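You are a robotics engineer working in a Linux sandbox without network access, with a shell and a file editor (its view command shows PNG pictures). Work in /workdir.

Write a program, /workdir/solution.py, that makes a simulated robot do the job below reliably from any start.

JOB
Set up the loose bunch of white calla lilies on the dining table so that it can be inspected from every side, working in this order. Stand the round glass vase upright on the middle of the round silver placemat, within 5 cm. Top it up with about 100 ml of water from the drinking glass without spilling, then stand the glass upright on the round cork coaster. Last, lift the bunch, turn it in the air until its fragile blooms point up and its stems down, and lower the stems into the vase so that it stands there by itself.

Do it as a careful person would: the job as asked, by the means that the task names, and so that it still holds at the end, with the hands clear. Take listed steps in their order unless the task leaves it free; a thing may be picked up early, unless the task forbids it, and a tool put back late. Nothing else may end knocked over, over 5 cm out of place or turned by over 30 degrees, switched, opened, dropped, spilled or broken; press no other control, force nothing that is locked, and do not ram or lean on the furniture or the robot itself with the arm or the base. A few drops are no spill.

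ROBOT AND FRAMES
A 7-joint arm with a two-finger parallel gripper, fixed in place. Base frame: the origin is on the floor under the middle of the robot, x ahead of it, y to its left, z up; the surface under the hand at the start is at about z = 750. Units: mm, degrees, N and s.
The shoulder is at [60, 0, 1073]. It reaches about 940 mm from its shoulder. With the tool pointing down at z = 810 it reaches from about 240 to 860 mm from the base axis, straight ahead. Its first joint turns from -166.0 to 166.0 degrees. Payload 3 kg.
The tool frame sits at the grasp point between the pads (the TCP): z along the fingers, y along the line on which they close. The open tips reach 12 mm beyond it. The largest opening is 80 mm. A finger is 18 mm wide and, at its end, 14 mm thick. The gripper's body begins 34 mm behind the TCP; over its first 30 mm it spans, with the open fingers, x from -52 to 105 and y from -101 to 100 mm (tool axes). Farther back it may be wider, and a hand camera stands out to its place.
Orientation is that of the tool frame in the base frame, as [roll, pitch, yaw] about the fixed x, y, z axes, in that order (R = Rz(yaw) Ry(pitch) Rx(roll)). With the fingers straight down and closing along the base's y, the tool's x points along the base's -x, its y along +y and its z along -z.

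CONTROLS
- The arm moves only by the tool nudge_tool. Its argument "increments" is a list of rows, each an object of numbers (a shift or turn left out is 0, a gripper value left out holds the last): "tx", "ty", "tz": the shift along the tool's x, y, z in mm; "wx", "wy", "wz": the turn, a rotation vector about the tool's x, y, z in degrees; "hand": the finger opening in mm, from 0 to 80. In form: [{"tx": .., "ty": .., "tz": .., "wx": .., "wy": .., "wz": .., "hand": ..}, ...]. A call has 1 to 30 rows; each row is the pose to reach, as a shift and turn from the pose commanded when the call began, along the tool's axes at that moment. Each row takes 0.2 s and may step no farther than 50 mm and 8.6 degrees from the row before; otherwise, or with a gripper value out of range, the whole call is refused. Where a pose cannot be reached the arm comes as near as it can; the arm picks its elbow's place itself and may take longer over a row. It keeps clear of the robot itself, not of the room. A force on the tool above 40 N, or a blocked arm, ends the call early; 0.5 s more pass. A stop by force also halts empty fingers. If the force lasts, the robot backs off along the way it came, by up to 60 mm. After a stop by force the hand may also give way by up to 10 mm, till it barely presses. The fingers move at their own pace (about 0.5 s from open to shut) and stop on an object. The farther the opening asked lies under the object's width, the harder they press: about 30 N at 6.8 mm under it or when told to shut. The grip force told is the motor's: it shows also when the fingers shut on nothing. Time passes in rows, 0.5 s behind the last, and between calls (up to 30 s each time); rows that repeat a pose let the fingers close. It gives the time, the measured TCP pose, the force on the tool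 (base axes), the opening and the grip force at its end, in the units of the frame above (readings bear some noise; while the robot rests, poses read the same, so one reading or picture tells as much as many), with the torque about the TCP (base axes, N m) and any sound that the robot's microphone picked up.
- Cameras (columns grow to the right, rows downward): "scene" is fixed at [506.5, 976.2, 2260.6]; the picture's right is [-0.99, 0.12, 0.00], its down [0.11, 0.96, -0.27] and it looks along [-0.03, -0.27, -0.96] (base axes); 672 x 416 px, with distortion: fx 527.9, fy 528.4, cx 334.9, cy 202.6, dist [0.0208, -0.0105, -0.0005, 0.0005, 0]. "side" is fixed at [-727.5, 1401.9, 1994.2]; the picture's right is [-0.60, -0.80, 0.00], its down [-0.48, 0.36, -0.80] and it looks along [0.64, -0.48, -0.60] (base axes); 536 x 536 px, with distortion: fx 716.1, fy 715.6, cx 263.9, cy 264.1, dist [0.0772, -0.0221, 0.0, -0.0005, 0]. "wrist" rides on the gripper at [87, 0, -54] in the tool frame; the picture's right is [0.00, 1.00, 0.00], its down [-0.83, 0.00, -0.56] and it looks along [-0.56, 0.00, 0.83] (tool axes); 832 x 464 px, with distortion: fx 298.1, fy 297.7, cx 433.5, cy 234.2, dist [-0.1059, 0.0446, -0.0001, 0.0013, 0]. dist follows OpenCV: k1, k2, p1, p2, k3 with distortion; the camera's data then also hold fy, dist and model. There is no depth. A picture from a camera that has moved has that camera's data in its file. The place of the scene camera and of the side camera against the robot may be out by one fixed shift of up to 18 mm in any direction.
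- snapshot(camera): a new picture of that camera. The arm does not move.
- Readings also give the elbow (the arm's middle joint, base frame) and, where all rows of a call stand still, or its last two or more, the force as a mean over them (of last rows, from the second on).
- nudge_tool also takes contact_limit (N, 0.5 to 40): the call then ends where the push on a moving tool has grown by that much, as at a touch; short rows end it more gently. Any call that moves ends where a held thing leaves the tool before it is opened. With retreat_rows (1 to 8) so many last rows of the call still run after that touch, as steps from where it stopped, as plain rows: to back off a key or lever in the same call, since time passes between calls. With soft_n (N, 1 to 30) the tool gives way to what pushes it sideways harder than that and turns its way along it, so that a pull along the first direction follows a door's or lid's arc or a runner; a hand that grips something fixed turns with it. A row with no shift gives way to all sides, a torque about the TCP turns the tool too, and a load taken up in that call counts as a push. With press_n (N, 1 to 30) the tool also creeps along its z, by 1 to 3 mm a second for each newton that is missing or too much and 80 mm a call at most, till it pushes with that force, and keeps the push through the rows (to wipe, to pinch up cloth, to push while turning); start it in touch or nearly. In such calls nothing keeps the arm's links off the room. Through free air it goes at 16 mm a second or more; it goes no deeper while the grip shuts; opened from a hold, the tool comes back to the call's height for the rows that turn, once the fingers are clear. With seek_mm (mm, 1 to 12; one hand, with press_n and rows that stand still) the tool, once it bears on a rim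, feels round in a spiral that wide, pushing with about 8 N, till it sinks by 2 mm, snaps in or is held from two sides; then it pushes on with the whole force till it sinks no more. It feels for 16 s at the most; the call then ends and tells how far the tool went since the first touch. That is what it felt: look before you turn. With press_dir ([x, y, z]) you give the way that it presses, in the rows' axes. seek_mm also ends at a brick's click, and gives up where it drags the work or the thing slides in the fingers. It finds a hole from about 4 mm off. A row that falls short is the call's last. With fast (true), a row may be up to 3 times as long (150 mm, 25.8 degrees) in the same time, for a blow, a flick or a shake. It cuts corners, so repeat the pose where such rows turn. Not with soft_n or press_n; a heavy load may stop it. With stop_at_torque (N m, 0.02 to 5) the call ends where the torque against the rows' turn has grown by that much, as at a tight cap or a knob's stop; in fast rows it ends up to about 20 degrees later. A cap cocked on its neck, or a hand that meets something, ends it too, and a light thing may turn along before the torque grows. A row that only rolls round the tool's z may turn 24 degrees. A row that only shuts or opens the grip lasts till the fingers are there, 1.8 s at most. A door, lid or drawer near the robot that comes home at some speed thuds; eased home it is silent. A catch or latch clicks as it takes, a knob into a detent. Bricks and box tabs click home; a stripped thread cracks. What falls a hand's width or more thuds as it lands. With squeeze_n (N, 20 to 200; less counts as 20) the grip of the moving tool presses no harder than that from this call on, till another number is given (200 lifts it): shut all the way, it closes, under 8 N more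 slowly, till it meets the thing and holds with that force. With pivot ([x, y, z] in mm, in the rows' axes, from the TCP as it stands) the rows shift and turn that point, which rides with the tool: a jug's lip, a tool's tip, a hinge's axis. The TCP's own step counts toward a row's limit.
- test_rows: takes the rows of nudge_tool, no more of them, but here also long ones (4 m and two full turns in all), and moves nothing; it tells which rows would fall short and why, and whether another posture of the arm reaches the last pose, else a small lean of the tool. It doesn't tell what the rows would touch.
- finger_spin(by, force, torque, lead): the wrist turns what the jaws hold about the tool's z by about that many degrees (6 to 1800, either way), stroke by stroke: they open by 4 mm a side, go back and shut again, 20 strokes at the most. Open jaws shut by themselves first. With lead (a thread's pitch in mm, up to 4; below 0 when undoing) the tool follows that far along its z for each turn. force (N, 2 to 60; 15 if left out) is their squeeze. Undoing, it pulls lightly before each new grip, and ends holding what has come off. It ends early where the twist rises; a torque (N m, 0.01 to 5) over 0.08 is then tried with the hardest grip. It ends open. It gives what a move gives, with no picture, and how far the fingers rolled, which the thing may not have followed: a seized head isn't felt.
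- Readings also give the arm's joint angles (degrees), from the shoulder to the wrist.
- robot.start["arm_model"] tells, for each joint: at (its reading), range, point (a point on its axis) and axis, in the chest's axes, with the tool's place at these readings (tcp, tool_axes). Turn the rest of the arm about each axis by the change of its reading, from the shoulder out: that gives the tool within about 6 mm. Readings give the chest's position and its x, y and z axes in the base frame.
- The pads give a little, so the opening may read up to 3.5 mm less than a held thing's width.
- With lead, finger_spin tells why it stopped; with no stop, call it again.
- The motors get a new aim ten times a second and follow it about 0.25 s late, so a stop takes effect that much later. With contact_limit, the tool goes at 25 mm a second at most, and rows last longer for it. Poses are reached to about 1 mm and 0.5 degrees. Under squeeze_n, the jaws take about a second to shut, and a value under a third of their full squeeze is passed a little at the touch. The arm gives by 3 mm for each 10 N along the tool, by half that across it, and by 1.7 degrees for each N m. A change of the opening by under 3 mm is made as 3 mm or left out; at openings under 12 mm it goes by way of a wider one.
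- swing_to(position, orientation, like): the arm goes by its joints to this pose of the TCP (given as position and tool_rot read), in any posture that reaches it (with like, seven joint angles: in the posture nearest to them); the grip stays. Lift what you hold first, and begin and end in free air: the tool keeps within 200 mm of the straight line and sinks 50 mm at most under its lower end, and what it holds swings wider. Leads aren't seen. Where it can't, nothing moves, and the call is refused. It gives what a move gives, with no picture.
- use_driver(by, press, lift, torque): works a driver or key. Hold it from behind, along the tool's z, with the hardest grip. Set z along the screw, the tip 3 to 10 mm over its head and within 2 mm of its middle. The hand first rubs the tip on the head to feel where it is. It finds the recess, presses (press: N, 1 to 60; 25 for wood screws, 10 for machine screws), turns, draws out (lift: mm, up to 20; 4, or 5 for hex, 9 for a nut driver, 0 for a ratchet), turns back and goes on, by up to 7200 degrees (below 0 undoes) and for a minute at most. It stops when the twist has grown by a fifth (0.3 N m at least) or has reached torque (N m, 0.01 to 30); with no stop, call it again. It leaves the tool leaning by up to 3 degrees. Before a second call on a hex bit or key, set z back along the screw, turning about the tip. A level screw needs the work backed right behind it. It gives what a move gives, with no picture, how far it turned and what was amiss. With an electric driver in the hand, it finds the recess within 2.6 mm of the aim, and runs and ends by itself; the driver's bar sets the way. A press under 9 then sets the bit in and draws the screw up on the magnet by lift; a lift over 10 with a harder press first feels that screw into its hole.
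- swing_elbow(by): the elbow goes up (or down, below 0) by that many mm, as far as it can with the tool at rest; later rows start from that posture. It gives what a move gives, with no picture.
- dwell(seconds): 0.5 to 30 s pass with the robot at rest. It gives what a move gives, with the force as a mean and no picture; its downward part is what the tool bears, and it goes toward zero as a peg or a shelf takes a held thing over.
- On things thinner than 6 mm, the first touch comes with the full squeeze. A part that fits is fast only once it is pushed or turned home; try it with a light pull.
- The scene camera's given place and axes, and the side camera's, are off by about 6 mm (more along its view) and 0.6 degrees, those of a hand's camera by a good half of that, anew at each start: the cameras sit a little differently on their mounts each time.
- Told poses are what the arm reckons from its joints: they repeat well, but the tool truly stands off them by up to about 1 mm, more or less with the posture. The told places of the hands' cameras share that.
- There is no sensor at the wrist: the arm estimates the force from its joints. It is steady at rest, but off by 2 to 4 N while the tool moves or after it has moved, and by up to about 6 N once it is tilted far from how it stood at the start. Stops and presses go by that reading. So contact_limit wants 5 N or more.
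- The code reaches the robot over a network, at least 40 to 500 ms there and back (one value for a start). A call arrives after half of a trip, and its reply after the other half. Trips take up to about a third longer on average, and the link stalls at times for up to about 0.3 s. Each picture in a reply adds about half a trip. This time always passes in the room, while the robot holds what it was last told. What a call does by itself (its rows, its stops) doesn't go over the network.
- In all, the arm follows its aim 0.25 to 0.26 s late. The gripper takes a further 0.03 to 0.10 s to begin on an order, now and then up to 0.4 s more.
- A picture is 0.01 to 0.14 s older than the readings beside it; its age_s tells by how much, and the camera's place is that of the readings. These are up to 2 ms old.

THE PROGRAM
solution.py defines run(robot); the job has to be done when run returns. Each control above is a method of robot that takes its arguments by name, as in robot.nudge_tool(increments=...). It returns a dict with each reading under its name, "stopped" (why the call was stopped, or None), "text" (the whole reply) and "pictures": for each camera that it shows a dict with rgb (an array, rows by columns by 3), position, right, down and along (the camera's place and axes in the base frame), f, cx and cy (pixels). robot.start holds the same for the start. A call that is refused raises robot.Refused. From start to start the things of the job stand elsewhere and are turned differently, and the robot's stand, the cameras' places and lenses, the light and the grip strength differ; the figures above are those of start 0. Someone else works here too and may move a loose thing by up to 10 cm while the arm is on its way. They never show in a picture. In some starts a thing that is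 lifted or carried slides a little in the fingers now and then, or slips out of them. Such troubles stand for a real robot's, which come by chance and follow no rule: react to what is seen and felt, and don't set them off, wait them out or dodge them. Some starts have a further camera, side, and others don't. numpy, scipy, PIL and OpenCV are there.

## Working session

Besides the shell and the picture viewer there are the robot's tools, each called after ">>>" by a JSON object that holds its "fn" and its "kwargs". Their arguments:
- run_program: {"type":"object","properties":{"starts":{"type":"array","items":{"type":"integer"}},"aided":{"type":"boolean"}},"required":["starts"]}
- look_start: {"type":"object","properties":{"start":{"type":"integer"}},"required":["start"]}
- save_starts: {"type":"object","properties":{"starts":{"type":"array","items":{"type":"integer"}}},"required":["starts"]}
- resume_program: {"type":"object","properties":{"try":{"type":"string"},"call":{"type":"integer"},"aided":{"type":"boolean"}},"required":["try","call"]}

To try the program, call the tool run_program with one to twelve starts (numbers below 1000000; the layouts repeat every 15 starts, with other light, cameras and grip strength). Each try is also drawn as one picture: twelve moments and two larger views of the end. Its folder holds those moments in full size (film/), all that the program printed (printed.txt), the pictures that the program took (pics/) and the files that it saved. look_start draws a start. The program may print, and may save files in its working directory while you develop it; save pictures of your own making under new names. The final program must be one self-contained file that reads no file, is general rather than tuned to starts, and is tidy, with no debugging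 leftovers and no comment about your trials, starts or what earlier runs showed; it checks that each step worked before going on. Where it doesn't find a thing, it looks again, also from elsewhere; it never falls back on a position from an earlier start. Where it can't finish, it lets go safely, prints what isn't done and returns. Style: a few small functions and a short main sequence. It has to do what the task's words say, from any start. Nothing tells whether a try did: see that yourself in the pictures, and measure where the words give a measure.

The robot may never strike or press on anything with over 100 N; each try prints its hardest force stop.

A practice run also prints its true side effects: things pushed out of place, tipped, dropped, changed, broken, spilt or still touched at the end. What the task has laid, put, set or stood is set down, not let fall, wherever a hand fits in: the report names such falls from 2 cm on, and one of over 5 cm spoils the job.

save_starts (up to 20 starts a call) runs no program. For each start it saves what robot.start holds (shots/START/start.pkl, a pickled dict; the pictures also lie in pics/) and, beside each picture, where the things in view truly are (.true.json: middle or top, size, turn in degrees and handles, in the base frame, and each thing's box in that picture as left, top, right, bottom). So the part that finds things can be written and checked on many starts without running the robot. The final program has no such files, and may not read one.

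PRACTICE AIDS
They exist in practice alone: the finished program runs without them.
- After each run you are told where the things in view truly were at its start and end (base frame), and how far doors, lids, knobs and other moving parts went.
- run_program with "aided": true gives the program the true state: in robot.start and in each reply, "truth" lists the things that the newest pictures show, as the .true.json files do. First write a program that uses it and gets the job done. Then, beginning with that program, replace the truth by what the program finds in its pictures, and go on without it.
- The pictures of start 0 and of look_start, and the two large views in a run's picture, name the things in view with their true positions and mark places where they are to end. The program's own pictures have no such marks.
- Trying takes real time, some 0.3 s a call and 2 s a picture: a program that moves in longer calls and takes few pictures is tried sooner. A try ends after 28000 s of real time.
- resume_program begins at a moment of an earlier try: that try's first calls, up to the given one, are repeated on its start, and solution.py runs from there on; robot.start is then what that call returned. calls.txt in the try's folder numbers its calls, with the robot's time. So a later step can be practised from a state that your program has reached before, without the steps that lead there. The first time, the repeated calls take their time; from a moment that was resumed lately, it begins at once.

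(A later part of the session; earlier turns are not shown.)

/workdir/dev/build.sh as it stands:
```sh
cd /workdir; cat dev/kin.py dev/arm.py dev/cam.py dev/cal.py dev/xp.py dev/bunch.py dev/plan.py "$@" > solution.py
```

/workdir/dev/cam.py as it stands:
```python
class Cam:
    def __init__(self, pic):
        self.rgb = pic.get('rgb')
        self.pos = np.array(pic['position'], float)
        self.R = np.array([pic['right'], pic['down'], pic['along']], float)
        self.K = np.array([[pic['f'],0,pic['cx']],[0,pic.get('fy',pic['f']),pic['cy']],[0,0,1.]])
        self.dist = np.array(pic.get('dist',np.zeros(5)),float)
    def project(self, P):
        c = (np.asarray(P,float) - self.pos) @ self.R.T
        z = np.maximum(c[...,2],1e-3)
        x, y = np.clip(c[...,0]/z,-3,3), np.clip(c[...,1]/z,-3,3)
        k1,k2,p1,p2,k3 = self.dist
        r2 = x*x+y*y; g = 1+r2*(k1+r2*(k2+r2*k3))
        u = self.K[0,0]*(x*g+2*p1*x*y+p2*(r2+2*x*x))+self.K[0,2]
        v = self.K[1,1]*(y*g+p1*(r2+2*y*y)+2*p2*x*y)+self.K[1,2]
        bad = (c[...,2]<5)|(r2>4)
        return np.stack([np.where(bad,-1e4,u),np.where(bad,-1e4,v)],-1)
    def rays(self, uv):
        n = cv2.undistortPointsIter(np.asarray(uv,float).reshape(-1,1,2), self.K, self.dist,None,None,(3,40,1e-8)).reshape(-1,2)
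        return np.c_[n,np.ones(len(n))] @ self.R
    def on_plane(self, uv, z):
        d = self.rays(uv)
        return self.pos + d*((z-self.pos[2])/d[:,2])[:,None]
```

```bash
cd /workdir; ls; ls src dev; wc -l src/*; cat build.sh; cat src/a_geometry.py
```

```text
build.sh
dev
pics
runs
shots
solution.py
src
start0
dev:
D2.npy
D3.npy
arm.py
b1.py
b2.py
b3.py
b4.py
b5.py
b6.py
b7.py
b8.py
b9.py
body.py
build.sh
bunch.npz
bunch.py
bunch2.npz
cal.py
cam.py
cams.pkl
common.py
crop.py
crops.png
e1.py
e10.py
e11.py
e12.py
e13.py
e14.py
e15.py
e2.py
e3.py
e4.py
e5.py
e6.py
e7.py
e8.py
e9.py
f1.py
f2.py
f3.py
f4.py
fake.py
fl.pkl
g1.py
g2.py
g3.py
g4.py
g5.py
g6.py
g7.py
g8.py
glass.py
gr.pkl
h1.py
kin.py
list.py
m.png
m2.png
m_scene.png
m_side.png
m_wrist.png
model.pkl
mont.py
ov.png
ov.py
p1.py
p2.py
p3.py
p4.py
plan.py
r1.py
r2.py
ring.py
t.py
v1.py
w1.py
w2.py
w3.py
xp.py

src:
a_geometry.py
b_things.py
c_view.py
e_arm.py
f_room.py
g_look.py
h_steps.py
z_aided.py
  211 src/a_geometry.py
   91 src/b_things.py
   62 src/c_view.py
   69 src/e_arm.py
  134 src/f_room.py
   31 src/g_look.py
  235 src/h_steps.py
   66 src/z_aided.py
  899 total
cd /workdir; cat src/[a-y]_*.py "$@" > solution.py
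"""Stand the vase on the mat, pour 100 ml into it, put the glass on the coaster, set the lilies in the vase.

Lengths are in mm and angles in degrees. A pose is a 4 x 4 matrix in the base frame; the pose of a
thing lies in the middle of its foot. Most functions take whole arrays of poses, postures or points.
"""
import warnings

import cv2
import numpy as np
from scipy import ndimage
from scipy.spatial.transform import Rotation

TABLE = 750.
POUR_ML = 100.
UP = np.array([0., 0., 1.])
norm, inv = np.linalg.norm, np.linalg.inv


class Trouble(Exception):
    """A step did not go as planned."""


# ---------------------------------------------------------------- geometry

def unit(v):
    return v / (norm(v, axis=-1, keepdims=True) + 1e-9)


def heading(az):
    a = np.radians(az)
    return np.stack([np.cos(a), np.sin(a), 0 * a], -1)


def bearing(v):
    return np.degrees(np.arctan2(v[..., 1], v[..., 0]))


def spin(axis, angle):
    """The turn about x, y or z (axis 0, 1 or 2)."""
    c, s = np.cos(np.radians(angle)), np.sin(np.radians(angle))
    i, j = (axis + 1) % 3, (axis + 2) % 3
    R = np.zeros(np.shape(angle) + (3, 3))
    R[..., axis, axis], R[..., i, i], R[..., j, j], R[..., j, i], R[..., i, j] = 1, c, c, s, -s
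    return R


def turn(vector):
    return Rotation.from_rotvec(vector, degrees=True).as_matrix()


def turn_of(R):
    return Rotation.from_matrix(R).as_rotvec(degrees=True)


def tool_axes(az, dip, roll=0.):
    """Fingers along az and dip degrees below level; with no roll the camera is on top."""
    return spin(2, az) @ spin(1, 90 + dip) @ spin(2, 180 + roll)


def frame(position, axes=np.eye(3)):
    T = np.zeros(np.broadcast_shapes(np.shape(position)[:-1], axes.shape[:-2]) + (4, 4))
    T[..., :3, :3], T[..., :3, 3], T[..., 3, 3] = axes, position, 1
    return T


def spot(T):
    return T[..., :3, 3]


def raised(T, height):
    return frame(UP * height) @ T


def apart(A, B):
    """How far two poses are apart, seen from above."""
    return norm((spot(A) - spot(B))[..., :2], axis=-1)


def placed(T, points):
    return points @ np.swapaxes(T[..., :3, :3], -1, -2) + T[..., None, :3, 3]


def between(a, b, n):
    return a + np.linspace(0, 1, n).reshape((n,) + (1,) * np.ndim(a)) * (b - a)


def leg(A, B, step, eased=False):
    """Poses from A on to B, about step mm or step / 4 degrees apart."""
    shift, twist = spot(B) - spot(A), turn_of(B[:3, :3] @ A[:3, :3].T)
    n = int(min(30, 1 + max(norm(shift), 4 * norm(twist)) / step))
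    t = np.arange(1, n + 1)[:, None] / n
    t = t * t * (3 - 2 * t) if eased else t
    return frame(spot(A) + t * shift, turn(t * twist) @ A[:3, :3])


def path_along(way, step=40):
    return np.concatenate([[way[0]]] + [leg(A, B, step) for A, B in zip(way, way[1:])])


def grid(centre, reach, step):
    axes = [c + s * np.arange(-round(r / s), round(r / s) + 1) for c, r, s in np.broadcast(centre, reach, step)]
    return np.stack(np.meshgrid(*axes, indexing='ij'), -1).reshape(-1, len(axes))


def box(x, y, z, step=17.):
    """Points on the faces of a box."""
    axes = [np.linspace(a, b, 1 + int(np.ceil((b - a) / step))) for a, b in (x, y, z)]
    points = np.stack(np.meshgrid(*axes, indexing='ij'), -1)
    outer = np.ones(points.shape[:3], bool)
    outer[1:-1, 1:-1, 1:-1] = False
    return points[outer]


def ring(radius, height, n=60):
    """Points of a level circle about the origin."""
    return np.asarray(radius)[..., None, None] * heading(np.arange(n) * 360 / n) + np.asarray(height)[..., None, None] * UP


def to_post(points, foot, radius, height):
    """Distance from points to an upright cylinder."""
    d = points - foot
    return np.hypot(np.maximum(np.hypot(d[..., 0], d[..., 1]) - radius, 0), np.maximum(d[..., 2] - height, 0))


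# ---------------------------------------------------------------- the arm's shape and joints

SHOULDER = np.array([60., 0., 1073.])
MAST = np.array([-160., 170., TABLE])
UPPER_ARM, FOREARM, WRIST = np.array([[82.5, 0, 316], [-82.5, 0, 384], [-88, 0, 207]])
LOWEST, HIGHEST = np.array([[-164., -99, -164, 6, -164, -33, -209], [164, 99, 164, 174, 164, 179, 119]])
JOINT_AXES = [2, 1, 2, 1, 2, 1, 2]
EYE = frame([86.4, 0, -53.1], np.array([[0, 1, 0], [-0.8265, 0, -0.563], [-0.563, 0, 0.8265]]).T)

# Balls (x, y, z, radius) that cover the upper arm, the forearm and the wrist, each in its link's frame.
BALLS = [np.array(balls, float) for balls in (
    [[-82.5, 0, -z, 62] for z in (0, 70, 140)] + [[0, y, 0, 58] for y in (-60, 0, 60)],
    [[0, 0, -z, 60] for z in (340, 280, 220)] + [[0, y, -z, 42] for y, z in ((50, 180), (70, 140), (85, 100), (90, 60))]
    + [[0, y, 0, 52] for y in (0, 40, 82)],
    [[-88, 0, z, 48] for z in (-45, -10, 25, 60)] + [[-45, 0, 0, 45]])]
RADII = np.concatenate(BALLS)[:, 3]
HAND = np.vstack([
    box((-17, 17), (-101, 101), (-34.1, -34)), box((-27, 27), (-101, 101), (-100, -99.9), 27),
    box((-22, 22), (-101, 101), (-67.1, -67), 44), box((-52, -22), (-17, 17), (-82, -46), 36),
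    box((78, 110), (-13, 13), (-86, -52), 34), box((-32, 32), (-95, 105), (-145, -110), 66),
    ring(46, -110, 12), ring(46, -150, 12)])


def fingers(gap):
    finger = np.vstack([box((-9, 9), (0, 14), (-7, 12), 19), box((-10, 10), (11, 26), (-34, -14), 20)]) + [0, gap / 2, 0]
    return np.vstack([finger, finger * [1, -1, 1]])


def links(q):
    """The axes of the seven links, and the places of elbow, wrist and TCP."""
    axes = [spin(2, q[..., 0])]
    for i in range(1, 7):
        axes.append(axes[-1] @ spin(JOINT_AXES[i], q[..., i]))
    elbow = SHOULDER + axes[2] @ UPPER_ARM
    wrist = elbow + axes[3] @ FOREARM
    return axes, elbow, wrist, wrist + axes[5] @ WRIST


def tool_pose(q):
    axes, _, _, tcp = links(q)
    return frame(tcp, axes[6])


def arm_balls(q):
    axes, elbow, wrist, _ = links(q)
    frames = frame(elbow, axes[2]), frame(wrist, axes[4]), frame(wrist, axes[5])
    return np.concatenate([placed(T, balls[:, :3]) for T, balls in zip(frames, BALLS)], -2)


def postures(T, step=6.):
    """All postures that reach a pose, for every step degrees of the last joint."""
    q7 = np.arange(LOWEST[6], HIGHEST[6], step)
    R6 = T[:3, :3] @ spin(2, -q7)
    v = spot(T) - R6 @ WRIST - SHOULDER
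    a, b = norm(UPPER_ARM), norm(FOREARM)
    offset = np.arctan2(UPPER_ARM[0], UPPER_ARM[2]) - np.arctan2(FOREARM[0], FOREARM[2])
    q4 = np.degrees(np.arccos(((v * v).sum(1) - a * a - b * b) / (2 * a * b)) + offset)
    v4, v6 = spin(1, -q4) @ UPPER_ARM + FOREARM, np.einsum('nji,nj->ni', R6, v)
    side = np.degrees(np.arcsin(-v6[:, 1] / v4[:, 0]))
    found = []
    for q5 in (side, 180 - side):
        q6 = np.degrees(np.arctan2(v4[:, 0] * np.cos(np.radians(q5)), v4[:, 2]) - np.arctan2(v6[:, 0], v6[:, 2]))
        R3 = R6 @ spin(1, -q6) @ spin(2, -q5) @ spin(1, -q4)
        for s in (1, -1):
            q1, q3 = bearing(s * R3[:, :, 2]), bearing(s * R3[:, 2] * [-1, 1, 1])
            found.append(np.c_[q1, s * np.degrees(np.arccos(R3[:, 2, 2])), q3, q4, q5, q6, q7])
    q = (np.vstack(found) - LOWEST) % 360 + LOWEST
    return q[((q > LOWEST) & (q < HIGHEST)).all(1)]


def track(q, path):
    """The postures that the arm takes along a path when it begins in q, and its worst miss."""
    taken, worst = [], 0
    for T in path:
        for last in (False, False, False, True):
            axes, elbow, wrist, tcp = links(q)
            D = T[:3, :3] @ np.swapaxes(axes[6], -1, -2)
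            miss = np.concatenate([(spot(T) - tcp) / 300, (D - np.swapaxes(D, -1, -2))[..., [2, 0, 1], [1, 2, 0]] / 2], -1)
            if not last:
                joints = np.stack([R[..., k] for R, k in zip(axes, JOINT_AXES)], -2)
                levers = np.stack([tcp - p for p in [SHOULDER] * 3 + [elbow, wrist, wrist, tcp]], -2)
                J = np.concatenate([np.cross(joints, levers) / 300, joints], -1)
                dq = np.degrees(J @ np.linalg.solve(np.swapaxes(J, -1, -2) @ J + 3e-4 * np.eye(6), miss[..., None]))[..., 0]
                q = np.clip(q + dq / np.maximum(1, np.abs(dq).max(-1, keepdims=True) / 12), LOWEST, HIGHEST)
        taken.append(q)
        worst = np.maximum(worst, 300 * norm(miss, axis=-1))
    return np.stack(taken, -2), worst
```

```bash
cd /workdir; cat src/b_things.py src/c_view.py src/e_arm.py
```

```text
# ---------------------------------------------------------------- the shapes of the things

MAT_RADIUS, MAT_TOP = 193., 2.
COASTER_RADIUS, COASTER_TOP = 50., 6.
VASE_RADIUS, VASE_MIDDLE, VASE_TOP, VASE_FLOOR, VASE_RIM = 76., 55., 109., 7., 51.
GLASS_RADIUS, GLASS_TOP, GLASS_FLOOR = 36., 110., 8.


def glass_bore(height):
    return 29.6 + 0.041 * height


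def water_up_to(level):
    """The ml that the upright glass holds up to this height."""
    return np.pi * glass_bore((level + GLASS_FLOOR) / 2) ** 2 * (level - GLASS_FLOOR) / 1000


def tilt_that_keeps(ml):
    """The tilt at which so much water stays in the glass."""
    cells = grid([0, 0, 54.5], [35, 35, 55], 1)
    cells = cells[(norm(cells[:, :2], axis=1) < glass_bore(cells[:, 2])) & (cells[:, 2] > GLASS_FLOOR) & (cells[:, 2] < GLASS_TOP)]
    drains_at = np.degrees(np.arctan2(GLASS_TOP - cells[:, 2], glass_bore(GLASS_TOP) - cells[:, 0]))
    return np.quantile(drains_at, np.clip(1 - 1000 * ml / len(cells), 0, 1))


# The tied bunch, standing on its stems. For each flower: three points of the stem, then six of the bloom's rim.
FLOWERS = np.array([
    [13, -6, 62, 35, -15, 106, 70, -32, 127, 179, -42, 211, 127, -87, 221, 134, -123, 184, 159, -118, 141, 196, -75, 153, 165, -42, 172],
    [13, 2, 62, 42, 2, 110, 95, 5, 159, 134, 45, 258, 91, 10, 251, 136, -27, 252, 125, -20, 219, 198, 0, 269, 182, 37, 278],
    [10, 10, 62, 29, 26, 106, 56, 54, 144, 41, 100, 243, 6, 101, 205, 40, 126, 210, 97, 104, 189, 110, 100, 223, 99, 122, 252],
    [-3, 14, 62, -14, 39, 112, -24, 66, 152, -54, 121, 264, -33, 149, 284, -19, 141, 231, -55, 119, 185, -118, 133, 222, -100, 137, 266],
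    [-15, 8, 62, -34, 20, 105, -53, 29, 134, -105, 43, 260, -103, 55, 265, -144, 85, 245, -138, 67, 170, -222, 23, 189, -161, 1, 211],
    [-13, -3, 62, -33, 0, 108, -47, -3, 149, -42, -40, 251, -8, -5, 270, -41, 11, 227, -75, 8, 240, -101, 1, 249, -98, -44, 241],
    [-4, -12, 62, -19, -17, 100, -26, -28, 118, 7, -85, 228, -84, -64, 181, -121, -82, 155, -107, -119, 129, -67, -150, 143, -20, -145, 166],
    [8, -10, 62, 25, -16, 108, 46, -27, 160, 93, 14, 228, 70, -15, 250, 63, -49, 277, 80, -82, 238, 148, -74, 226, 166, -57, 218],
    [3, -4, 62, 7, -8, 110, 22, -20, 165, -15, -9, 262, 1, -35, 230, 38, -43, 220, 57, -14, 227, 57, -8, 249, 34, 24, 247],
    [3, 6, 62, 16, 15, 110, 25, 29, 168, 1, -23, 234, 90, 38, 308, 61, 91, 305, 60, 73, 257, -7, 71, 265, -25, 57, 275],
], float).reshape(10, 9, 3)
STEM_RADIUS = 6.5


def stem_points(n):
    tie, bend, top = FLOWERS[:, 0], FLOWERS[:, 1], FLOWERS[:, 2]
    below = between(tie * [-1.6, -1.6, 0.1], tie * [0.7, 0.7, 0.8], n)
    return np.concatenate([below, between(tie, bend, n), between(bend, top, n)]).reshape(-1, 3)


def bloom_points(along, across, n):
    """Points so far along the blooms (0 at the stem, 1 at the rim) and so far out from their middles."""
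    base, rim = FLOWERS[:, 2:3], FLOWERS[:, 3:]
    middle = rim.mean(1, keepdims=True)
    rim = between(rim, np.roll(rim, 1, 1), n + 1)[:-1]
    points = [base + t * (middle - base) + s * (0.1 + 0.9 * t ** 1.25) * (rim - middle) for t in along for s in across]
    return np.reshape(points, (-1, 3))


class Field:
    """The distance to a cloud of points, looked up in a grid."""

    def __init__(self, points, cell=3., border=90.):
        self.cell, self.corner = cell, points.min(0) - border
        index = np.rint((points - self.corner) / cell).astype(int)
        free = np.ones(index.max(0) + int(border / cell), bool)
        free[tuple(index.T)] = False
        self.table = cell * ndimage.distance_transform_edt(free).astype(np.float32)

    def __call__(self, points):
        index = np.rint((points - self.corner) / self.cell).astype(int)
        near = np.clip(index, 0, np.array(self.table.shape) - 1)
        return self.table[near[..., 0], near[..., 1], near[..., 2]] + self.cell * np.abs(index - near).max(-1)


TO_BLOOMS = Field(bloom_points(np.linspace(0, 1, 45), np.linspace(0, 1, 12), 25))
TO_STEMS = Field(stem_points(25))
OUTLINES = {
    'vase': np.vstack([ring(r, h, 16) for r, h in ((40, 0), (VASE_RADIUS, VASE_MIDDLE), (54, VASE_TOP))]),
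    'glass': np.vstack([ring(r, h, 10) for r, h in ((32, 0), (34, 55), (GLASS_RADIUS, GLASS_TOP))]),
    'bunch': np.vstack([stem_points(2), bloom_points([0.5, 1], [1], 1)])}


def to_thing(name, pose, points):
    """Distance from points to a thing."""
    if name == 'bunch':
        local = (points - spot(pose)) @ pose[:3, :3]
        return np.minimum(TO_BLOOMS(local), TO_STEMS(local) - STEM_RADIUS)
    if name == 'vase':
        local = points - spot(pose)
        return np.maximum(norm(local - UP * VASE_MIDDLE, axis=-1) - VASE_RADIUS, local[..., 2] - VASE_TOP)
    return to_post(points, spot(pose), GLASS_RADIUS, GLASS_TOP)


# ---------------------------------------------------------------- pictures

def sample(image, uv):
    """The image's values at these pixels; zero outside of it."""
    flat = np.asarray(uv, np.float32).reshape(-1, 2)
    rows = np.vstack([flat, np.zeros((-len(flat) % 1024, 2), np.float32)]).reshape(-1, 1024, 2)
    values = cv2.remap(image, rows, None, cv2.INTER_LINEAR, borderValue=0)
    return values.reshape((-1,) + image.shape[2:])[:len(flat)].reshape(uv.shape[:-1] + image.shape[2:])


def blurred(image, sigma):
    return cv2.GaussianBlur(image.astype(np.float32), (0, 0), sigma)


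def best_fit(score, centre, reach, step, rounds=3):
    """Searches ever finer grids; gives the best parameters and their score."""
    step = np.asarray(step, float)
    for _ in range(rounds):
        candidates = grid(centre, reach, step)
        scores = np.concatenate([score(candidates[k:k + 4000]) for k in range(0, len(candidates), 4000)])
        centre, reach, step = candidates[scores.argmax()], step, step / 3
    return centre, scores.max()


class View:
    """A picture with its camera."""

    def __init__(self, picture, mount=(0, 0, 0)):
        self.rgb = np.asarray(picture['rgb'])
        self.pose = frame(picture['position'], np.array([picture['right'], picture['down'], picture['along']]).T) @ frame(mount)
        self.focus = np.array([picture['f'], picture.get('fy', picture['f'])])
        self.centre = np.array([picture['cx'], picture['cy']])
        self.dist = picture.get('dist', np.zeros(5))

    def project(self, points):
        c = (points - spot(self.pose)) @ self.pose[:3, :3]
        xy = c[..., :2] / np.maximum(c[..., 2:], 1)
        k1, k2, p1, p2, k3 = self.dist
        r2 = (xy * xy).sum(-1, keepdims=True)
        bent = xy * (1 + r2 * (k1 + r2 * (k2 + r2 * k3)) + 2 * (xy @ [p2, p1])[..., None]) + r2 * [p2, p1]
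        return np.where((c[..., 2:] > 1) & (r2 < 4), self.centre + self.focus * bent, -1e4)


def mount_error(picture):
    """How far the wrist camera sits off its told place, judged by the edges of the open pads."""
    view = View(picture)
    view.pose = EYE
    t = np.linspace(0.08, 0.92, 12)[:, None]
    edges = np.vstack([[8.8, 49, -5.6] + t * [0, 0, 15], [8.8, 48.2, -5.6] + t * [-17, 0, 0]])
    edges = np.vstack([edges, edges * [1, -1, 1]])
    outward = np.sign(edges[:, 1:2]) * [0, 1, 0]
    light = np.sqrt(blurred(view.rgb.mean(2), 1))

    def contrast(errors, width):
        points = edges - (errors @ EYE[:3, :3].T)[:, None]
        outside, inside = (sample(light, view.project(points + w * outward)) for w in (width, -width))
        return np.minimum(outside - inside, 6).mean(1)

    rough, _ = best_fit(lambda errors: contrast(errors, 1.5), [0, 0, 0], [12, 14, 22], [1, 1, 2], 1)
    return best_fit(lambda errors: contrast(errors, 0.6), rough, [1.5, 2.4, 4], [0.3, 0.3, 0.5], 2)[0]


# ---------------------------------------------------------------- the robot

class Arm:
    """The robot's controls, in terms of poses."""

    def __init__(self, robot):
        self.robot, self.state = robot, robot.start
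        self.mount_errors = []
        self.way_back = []

    @property
    def pose(self):
        return frame(self.state['position'], Rotation.from_euler('xyz', self.state['tool_rot'], degrees=True).as_matrix())

    @property
    def joints(self):
        return np.array(self.state['joint angles'], float)

    @property
    def gap(self):
        return self.state['finger_gap']

    def call(self, control, **arguments):
        try:
            self.state = getattr(self.robot, control)(**arguments)
        except self.robot.Refused as refusal:
            raise Trouble(f'{control} was refused: {refusal}')

    def follow(self, path, **options):
        """Runs through the poses; tells why it was stopped, if it was."""
        for first in range(0, len(path), 30):
            rows = [np.r_[spot(T), turn_of(T[:3, :3])].tolist() for T in inv(self.pose) @ np.array(path[first:first + 30])]
            self.call('nudge_tool', increments=[dict(zip(('tx', 'ty', 'tz', 'wx', 'wy', 'wz'), row)) for row in rows], **options)
            if self.state['stopped']:
                return self.state['stopped']

    def move(self, *way, step=20, **options):
        for goal in way:
            stopped = self.follow(leg(self.pose, goal, step, eased=True), **options)
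            if stopped or norm(spot(self.pose) - spot(goal)) > 8:
                raise Trouble(stopped or 'the hand fell short')

    def lower_to(self, goal):
        """Goes down gently, until the goal or a touch."""
        self.follow(leg(self.pose, goal, 2), contact_limit=7)

    def grip(self, gap):
        if abs(gap - self.gap) > 1.5:
            self.call('nudge_tool', increments=[{'hand': float(gap)}] * 3)

    def swing(self, *stops):
        """Goes straight through the joint angles, in parts short enough to be foreseeable."""
        legs = zip([self.joints, *stops], stops)
        for part in np.vstack([between(a, b, 2 + int(np.abs(b - a).max() / 45))[1:] for a, b in legs]):
            T = tool_pose(part)
            angles = Rotation.from_matrix(T[:3, :3]).as_euler('xyz', degrees=True)
            self.call('swing_to', position=spot(T).tolist(), orientation=angles.tolist(), like=part.tolist())
            if self.state['stopped']:
                raise Trouble(self.state['stopped'])

    def look(self, camera='wrist'):
        picture = self.robot.snapshot(camera=camera)['pictures'][camera]
        if camera != 'wrist':
            return View(picture)
        if self.gap > 79 and len(self.mount_errors) < 5:
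            self.mount_errors.append(mount_error(picture))
        return View(picture, np.median(self.mount_errors, 0))
```

```bash
cd /workdir; cat src/f_room.py src/g_look.py src/z_aided.py dev/fake.py
```

```text
# ---------------------------------------------------------------- free space

def together(*clearances):
    """A little under the least of several clearances, so that each of them counts."""
    return sum(np.maximum(c, 0.01) ** -2 for c in clearances) ** -0.5


class Room:
    """Where the things are, and how much room a movement has among them."""

    def __init__(self, ahead, things=(), clutter=()):
        self.ahead, self.things, self.clutter = unit(ahead * [1, 1, 0]), dict(things), list(clutter)

    def __getitem__(self, name):
        return self.things[name]

    def but(self, **things):
        """The room with things at other poses, or with None gone."""
        return Room(self.ahead, {**self.things, **things}, self.clutter)

    def free(self, points, radii=0., spare=()):
        """The room round balls at these points. Clutter, whose shape is a guess, never quite bars the way."""
        distances = [to_post(points, MAST, 30, 2000), 360 + (points - SHOULDER) @ self.ahead]
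        distances += [to_thing(name, pose, points) for name, pose in self.things.items()
                      if name in OUTLINES and name not in spare and pose is not None]
        if 'bunch' not in self.things:
            distances.append(points[..., 2] - TABLE - 310)
        room = np.min(distances, 0) - radii
        for to_clutter in self.clutter:
            guess = to_clutter(points) - radii
            room = np.minimum(room, np.maximum(guess, 6 + guess / 60))
        return room

    def for_arm(self, q):
        """In each posture, the arm's room to things, to the table, to itself and to its joints' ends."""
        balls = arm_balls(q)
        return np.array([self.free(balls, RADII).min(-1), (balls[..., 2] - TABLE - RADII).min(-1),
                         (to_post(balls[..., 9:, :], SHOULDER, 105, 80) - RADII[9:]).min(-1),
                         4 * np.minimum(q - LOWEST, HIGHEST - q).min(-1)])

    def for_hand(self, poses, shape, spare=()):
        points = placed(poses, shape)
        return np.minimum(self.free(points, spare=spare), to_post(points, SHOULDER, 105, 80)).min(-1)

    def in_the_air(self, q):
        poses, shape = tool_pose(q), np.vstack([HAND, fingers(80)])
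        return np.min([*self.for_arm(q), self.for_hand(poses, shape), placed(poses, shape)[..., 2].min(-1) - TABLE], 0)

    def rate(self, starts, way, spare=(), load=None):
        """For each starting posture, the clearance along a way of the tool, and the posture at its end.

        The hand may come near the things in spare; load is the name of what it holds and its grip on that.
        """
        path, shape = path_along(way), np.vstack([HAND, fingers(50)])
        if load:
            name, grip = load
            shape, spare = np.vstack([shape, placed(inv(grip), OUTLINES[name])]), (*spare, name)
        clearances = [self.for_hand(path, shape, spare).min()]
        if clearances[0] <= 0 or not len(starts):
            return np.zeros(len(starts)), starts
        q, miss = track(starts, path)
        clearances += list((self.but(**{name: None}) if load else self).for_arm(q).min(-1))
        if load:
            balls = placed(grip @ inv(path), arm_balls(q))
            clearances.append((to_thing(name, np.eye(4), balls) - RADII).min((1, 2)))
        return np.where(miss < 3, together(*clearances), 0), q[:, -1]


def route(room, start, goal):
    """Postures by which the arm gets to the goal through free air, the higher the less room there is; or None."""
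    def high(q, share):
        return q + share * np.array([0, -10 - q[1], 0, 90 - q[3], 0, 0, 0])

    needed = min(35, room.in_the_air(np.array([start, goal])).min() - 4)
    shares = (0.3, 0.6, 1)
    for detour in [[], *([high((start + goal) / 2, s)] for s in shares), *([high(start, s), high(goal, s)] for s in shares)]:
        stops = [start, *detour, goal]
        if room.in_the_air(np.vstack([between(a, b, 25) for a, b in zip(stops, stops[1:])])).min() > needed:
            return stops[1:]


def travel(arm, room, options):
    """Takes the arm to the best of the options (clearance, posture, plan) that it can get to; gives the plan."""
    def merit(option):
        return np.log(min(option[0], 40)) - np.abs(option[1] - arm.joints).max() / 900

    for _, q, plan in sorted((option for option in options if option[0] > 2.5), key=merit, reverse=True)[:30]:
        stops = route(room, arm.joints, q)
        if stops:
            arm.swing(*stops)
            return plan
    raise Trouble('there is no clear way')


def ways_in(room, name, way_out, most=6):
    """The best postures for a grip on a thing: their clearances, the postures at the grip and those above."""
    starts = postures(way_out[0], 3)
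    clearances, above = room.rate(starts, way_out, spare=[name])
    chosen = []
    for k in np.argsort(-clearances):
        if clearances[k] > 2.5 and len(chosen) < most and all(np.abs(starts[k] - starts[j]).max() > 20 for j in chosen):
            chosen.append(k)
    return clearances[chosen], starts[chosen], above[chosen]


def carries(start, goal):
    """Level ways for a thing between two poses: the straight one, then ever wider ones."""
    halfway = frame((spot(start) + spot(goal)) / 2, turn(turn_of(goal[:3, :3] @ start[:3, :3].T) / 2) @ start[:3, :3])
    aside = np.cross(UP, unit(spot(goal) - spot(start)))
    return [[start, goal]] + [[start, frame(aside * by) @ halfway, goal] for by in (-70, 70, -140, 140, -210, 210)]


def best_carry(room, name, start, goal, grip):
    """The way on which a thing and the hand have the most room, if the straight one has little."""
    shape, others = np.vstack([placed(grip, HAND), OUTLINES[name]]), room.but(**{name: None})
    best = None
    for way in carries(start, goal):
        clearance = others.for_hand(path_along(way), shape).min()
        if best is None or clearance > best[0] + 5:
            best = clearance, way
        if best[0] > 15:
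            break
    return best[1]


def facing(pose, az):
    return frame(spot(pose), spin(2, az))


def outward(pose):
    """The pose turned away from the shoulder."""
    return facing(pose, bearing(spot(pose) - SHOULDER))


# ---------------------------------------------------------------- looking

def look_down_on(arm, room, targets, earlier=()):
    """Takes a wrist picture of these points from above, from another place than the earlier views."""
    rng = np.random.default_rng(len(earlier) + int(arm.state['time']))
    around = np.r_[bearing(targets.mean(0) - SHOULDER), 0, 0, 100, 0, 90, -40]
    q = np.vstack([arm.joints + rng.normal(size=(30000, 7)) * [25, 25, 10, 25, 25, 30, 50],
                   around + rng.normal(size=(60000, 7)) * [20, 35, 10, 35, 20, 35, 90]])
    q = q[((q > LOWEST + 10) & (q < HIGHEST - 10)).all(1)]
    eyes = tool_pose(q) @ EYE
    seen = (targets - spot(eyes)[:, None]) @ eyes[:, :3, :3]
    x, y = np.moveaxis(seen[..., :2] / np.maximum(seen[..., 2:], 1), -1, 0)
    unseen = np.maximum(np.abs(x) - 0.9, 0) + np.maximum(np.abs(y + 0.2) - 0.25, 0)
    rays = spot(eyes)[:, None] - targets
    cost = (norm(rays, axis=-1) + 0.5 * norm(rays[..., :2], axis=-1) + 1000 * unseen).mean(1)
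    cost += 0.7 * np.abs(q - arm.joints).max(1) + 4 * np.maximum(TABLE + 370 - spot(eyes)[:, 2], 0)
    for view in earlier:
        cost += 3 * np.maximum(170 - apart(eyes, view.pose), 0)
    best = np.argsort(cost)[:500]
    best = best[room.in_the_air(q[best]) > 40]
    if 'bunch' in room.things:
        sights = targets + between(0 * rays[best], rays[best], 12)
        cost[best] += 400 * (to_thing('bunch', room['bunch'], sights).min(0) < 40).mean(1)
    for k in best[np.argsort(cost[best])]:
        stops = route(room, arm.joints, q[k])
        if stops:
            arm.swing(*stops)
            return arm.look()
    raise Trouble('there is no place to look from')


import pickle, time, traceback
NAMES = {'mat': 'round placemat', 'coaster': 'cork coaster', 'vase': 'glass vase', 'glass': 'drinking glass', 'bunch': 'calla lily bunch'}
LOG, TRUTH = [], {}
def note_truth(truth):
    for t in truth or ():
        for k, n in NAMES.items():
            if t['name'] == n and 'centre' in t: TRUTH[k] = t
def true_pose(name):
    t = TRUTH[name]; T = frame(np.r_[t['centre'][:2], TABLE if name != 'vase' else t['foot_top_z'][0]], spin(2, t['yaw']))
    return T @ frame([13, -1, 0]) if name == 'bunch' else T
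class Spy:
    def __init__(self, robot):
        self.r, self.start, self.Refused, self.last, self.tag = robot, robot.start, robot.Refused, robot.start, ''
        note_truth(robot.start.get('truth'))
    def __getattr__(self, name):
        def call(**kw):
            reply = getattr(self.r, name)(**kw); old = dict(TRUTH); note_truth(reply.get('truth'))
            if name == 'snapshot':
                LOG.append(dict(camera=kw['camera'], tag=self.tag, truth=dict(TRUTH), q=self.last['joint angles'], p=self.last['position'], rot=self.last['tool_rot'], gap=self.last['finger_gap'], time=self.last['time']))
            else:
                self.last = reply
                if reply['stopped'] and 'as much as was asked' not in reply['stopped']: print('  STOP', self.tag, reply['time'], reply['stopped'][:90])
                if name == 'swing_to' and np.abs(np.subtract(reply['joint angles'], kw['like'])).max() > 6: print('  swing off', np.subtract(reply['joint angles'], kw['like']).round())
            for k in old:
                d = np.subtract(TRUTH[k]['centre'], old[k]['centre'])
                if k != self.tag and norm(d) > 3: print('  MOVED', k, d, 'in', self.tag, 't', self.last['time'], 'tcp', np.round(self.last['position']), 'from', old[k]['centre'], 'yaw', old[k]['yaw'], TRUTH[k]['yaw'])
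            return reply
        return call
def check(arm, room, name):
    arm.look(); T = true_pose(name)
    if apart(T, room[name]) > 20:
        print('  MOVED', name, spot(T) - spot(room[name]), 'yaw', TRUTH[name]['yaw'], 't', arm.state['time'], 'tcp', spot(arm.pose).round()); raise Trouble('moved')
    room.things[name] = T
def water_level(view, glass): return 56.
def find(arm, room, *names):
    views = []
    for k in range(2):
        views.append(look_down_on(arm, room, np.array([spot(true_pose(n)) for n in names]) + 50 * UP, views)); arm.look('scene')
        room.things.update({n: true_pose(n) for n in NAMES})
def fake_clutter(room):
    W = lambda x, y: spot(room['mat']) + spin(2, TRUTH['mat']['yaw'] + 90) @ np.array([x - 616, y - 484, 0])
    posts = [(W(-40, 310), 35, 70), (W(-270, 370), 90, 220), (W(800, 690), 70, 250), (W(840, 800), 70, 250), (W(900, 680), 70, 250)]
    room.clutter = [lambda P: np.min([to_post(P, *p) for p in posts], 0)]
def run(robot):
    warnings.simplefilter('ignore')
    robot = Spy(robot); arm = Arm(robot); arm.look(); arm.look('scene')
    room = Room(spot(true_pose('vase')) - SHOULDER)
    try:
        find(arm, room, 'vase', 'glass', 'coaster', 'mat'); fake_clutter(room)
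        for step, name, names in ((stand_vase_on_mat, 'vase', ()), (top_up_vase, 'glass', ('glass', 'coaster')), (set_bunch_in_vase, 'bunch', ('bunch', 'vase'))):
            robot.tag = name
            for attempt in range(2):
                try:
                    arm.way_back = []
                    if names or attempt: find(arm, room, *(names or (name, 'mat')))
                    t = time.process_time(); step(arm, room); t2 = TRUTH[name]
                    print(name, 'done t', arm.state['time'], 'cpu %.0f' % (time.process_time() - t), t2['centre'], 'tilt', t2['tilt']); break
                except Trouble as trouble:
                    print('TROUBLE', name, trouble, arm.state['time'], arm.gap, TRUTH[name]['centre'], TRUTH[name]['tilt'])
                    if str(trouble) != 'moved': arm.look(); return
                    arm.move(*arm.way_back)
        robot.tag = 'end'; look_down_on(arm, room, spot(room['vase'])[None] + 50 * UP); arm.look('scene')
    finally:
        pickle.dump(LOG, open('log.pkl', 'wb'))
import sys,json,pickle,os,numpy as np,time
src=open('/workdir/solution.py').read(); exec(src)
os.chdir('/tmp')
class Fake:
    class Refused(Exception): pass
    def __init__(s,i):
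        s.start=pickle.load(open(f'/workdir/shots/{i}/start.pkl','rb')); s.q=np.array(s.start['joint angles']); s.gap=80; s.t=0; s.calls=0; s.pics=0
        T={}
        for c in ('scene','side','wrist'):
            for t in json.load(open(f'/workdir/shots/{i}/pics/000_{c}.true.json'))['things']:
                if 'centre' in t: T[t['name']]=t
        s.T=T; s.start['truth']=list(T.values()); s.cmd=tool_pose(s.q); s.held=None
    def reply(s):
        T=tool_pose(s.q); s.calls+=1
        if s.held:
            n,g=s.held; P=T@g; t=dict(s.T[NAMES[n]]); 
            if n=='bunch': P=P@frame([-13,1,0])
            t.update(centre=[*spot(P)[:2].round(),t['centre'][2]],yaw=round(bearing(P[:3,0]))); s.T[NAMES[n]]=t
        return {'position':spot(T),'tool_rot':Rotation.from_matrix(T[:3,:3]).as_euler('xyz',degrees=True),'joint angles':s.q,'finger_gap':s.gap,'stopped':None,'time':round(s.t),'truth':list(s.T.values())}
    def nudge_tool(s,increments,**k):
        D=[frame([r.get(a,0) for a in('tx','ty','tz')],turn([r.get(a,0) for a in('wx','wy','wz')])) for r in increments]
        for a,b in zip([np.eye(4)]+D,D):
            d=inv(a)@b
            assert norm(spot(d))<50 and norm(turn_of(d[:3,:3]))<8.6,(spot(d),turn_of(d[:3,:3]))
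        path=s.cmd@np.array(D); Q,m=track(s.q,path); s.q=Q[-1]; s.cmd=tool_pose(s.q); s.t+=.2*len(D)+.7
        if m>3: print('  MISS',m)
        if 'hand' in increments[0]:
            g=increments[0]['hand']; s.held=None; s.gap=g
            for n,w,at in (('vase',71,80),('glass',67,0),('bunch',11,0)):
                P=true_pose(n)
                if g==at and apart(P,s.cmd)<(20 if n!='bunch' else 90) and spot(s.cmd)[2]<900: s.held=n,inv(s.cmd)@P; s.gap=w
        return s.reply()
    def swing_to(s,position,orientation,like): s.q=np.array(like); s.cmd=tool_pose(s.q); s.t+=2; return s.reply()
    def snapshot(s,camera): s.pics+=1; return {'pictures':s.start['pictures']}
_travel=travel
def travel(arm,room,options):
    print('    options',len(options),'best %.1f'%max([o[0] for o in options]+[0]),end=' '); p=_travel(arm,room,options); print(arm.joints.round(),[x for x in p if np.isscalar(x)]); return p
for i in map(int,sys.argv[1].split(',')):
    print('== start',i); TRUTH.clear(); f=Fake(i); run(f); print('calls',f.calls,'pics',f.pics,flush=True)
```

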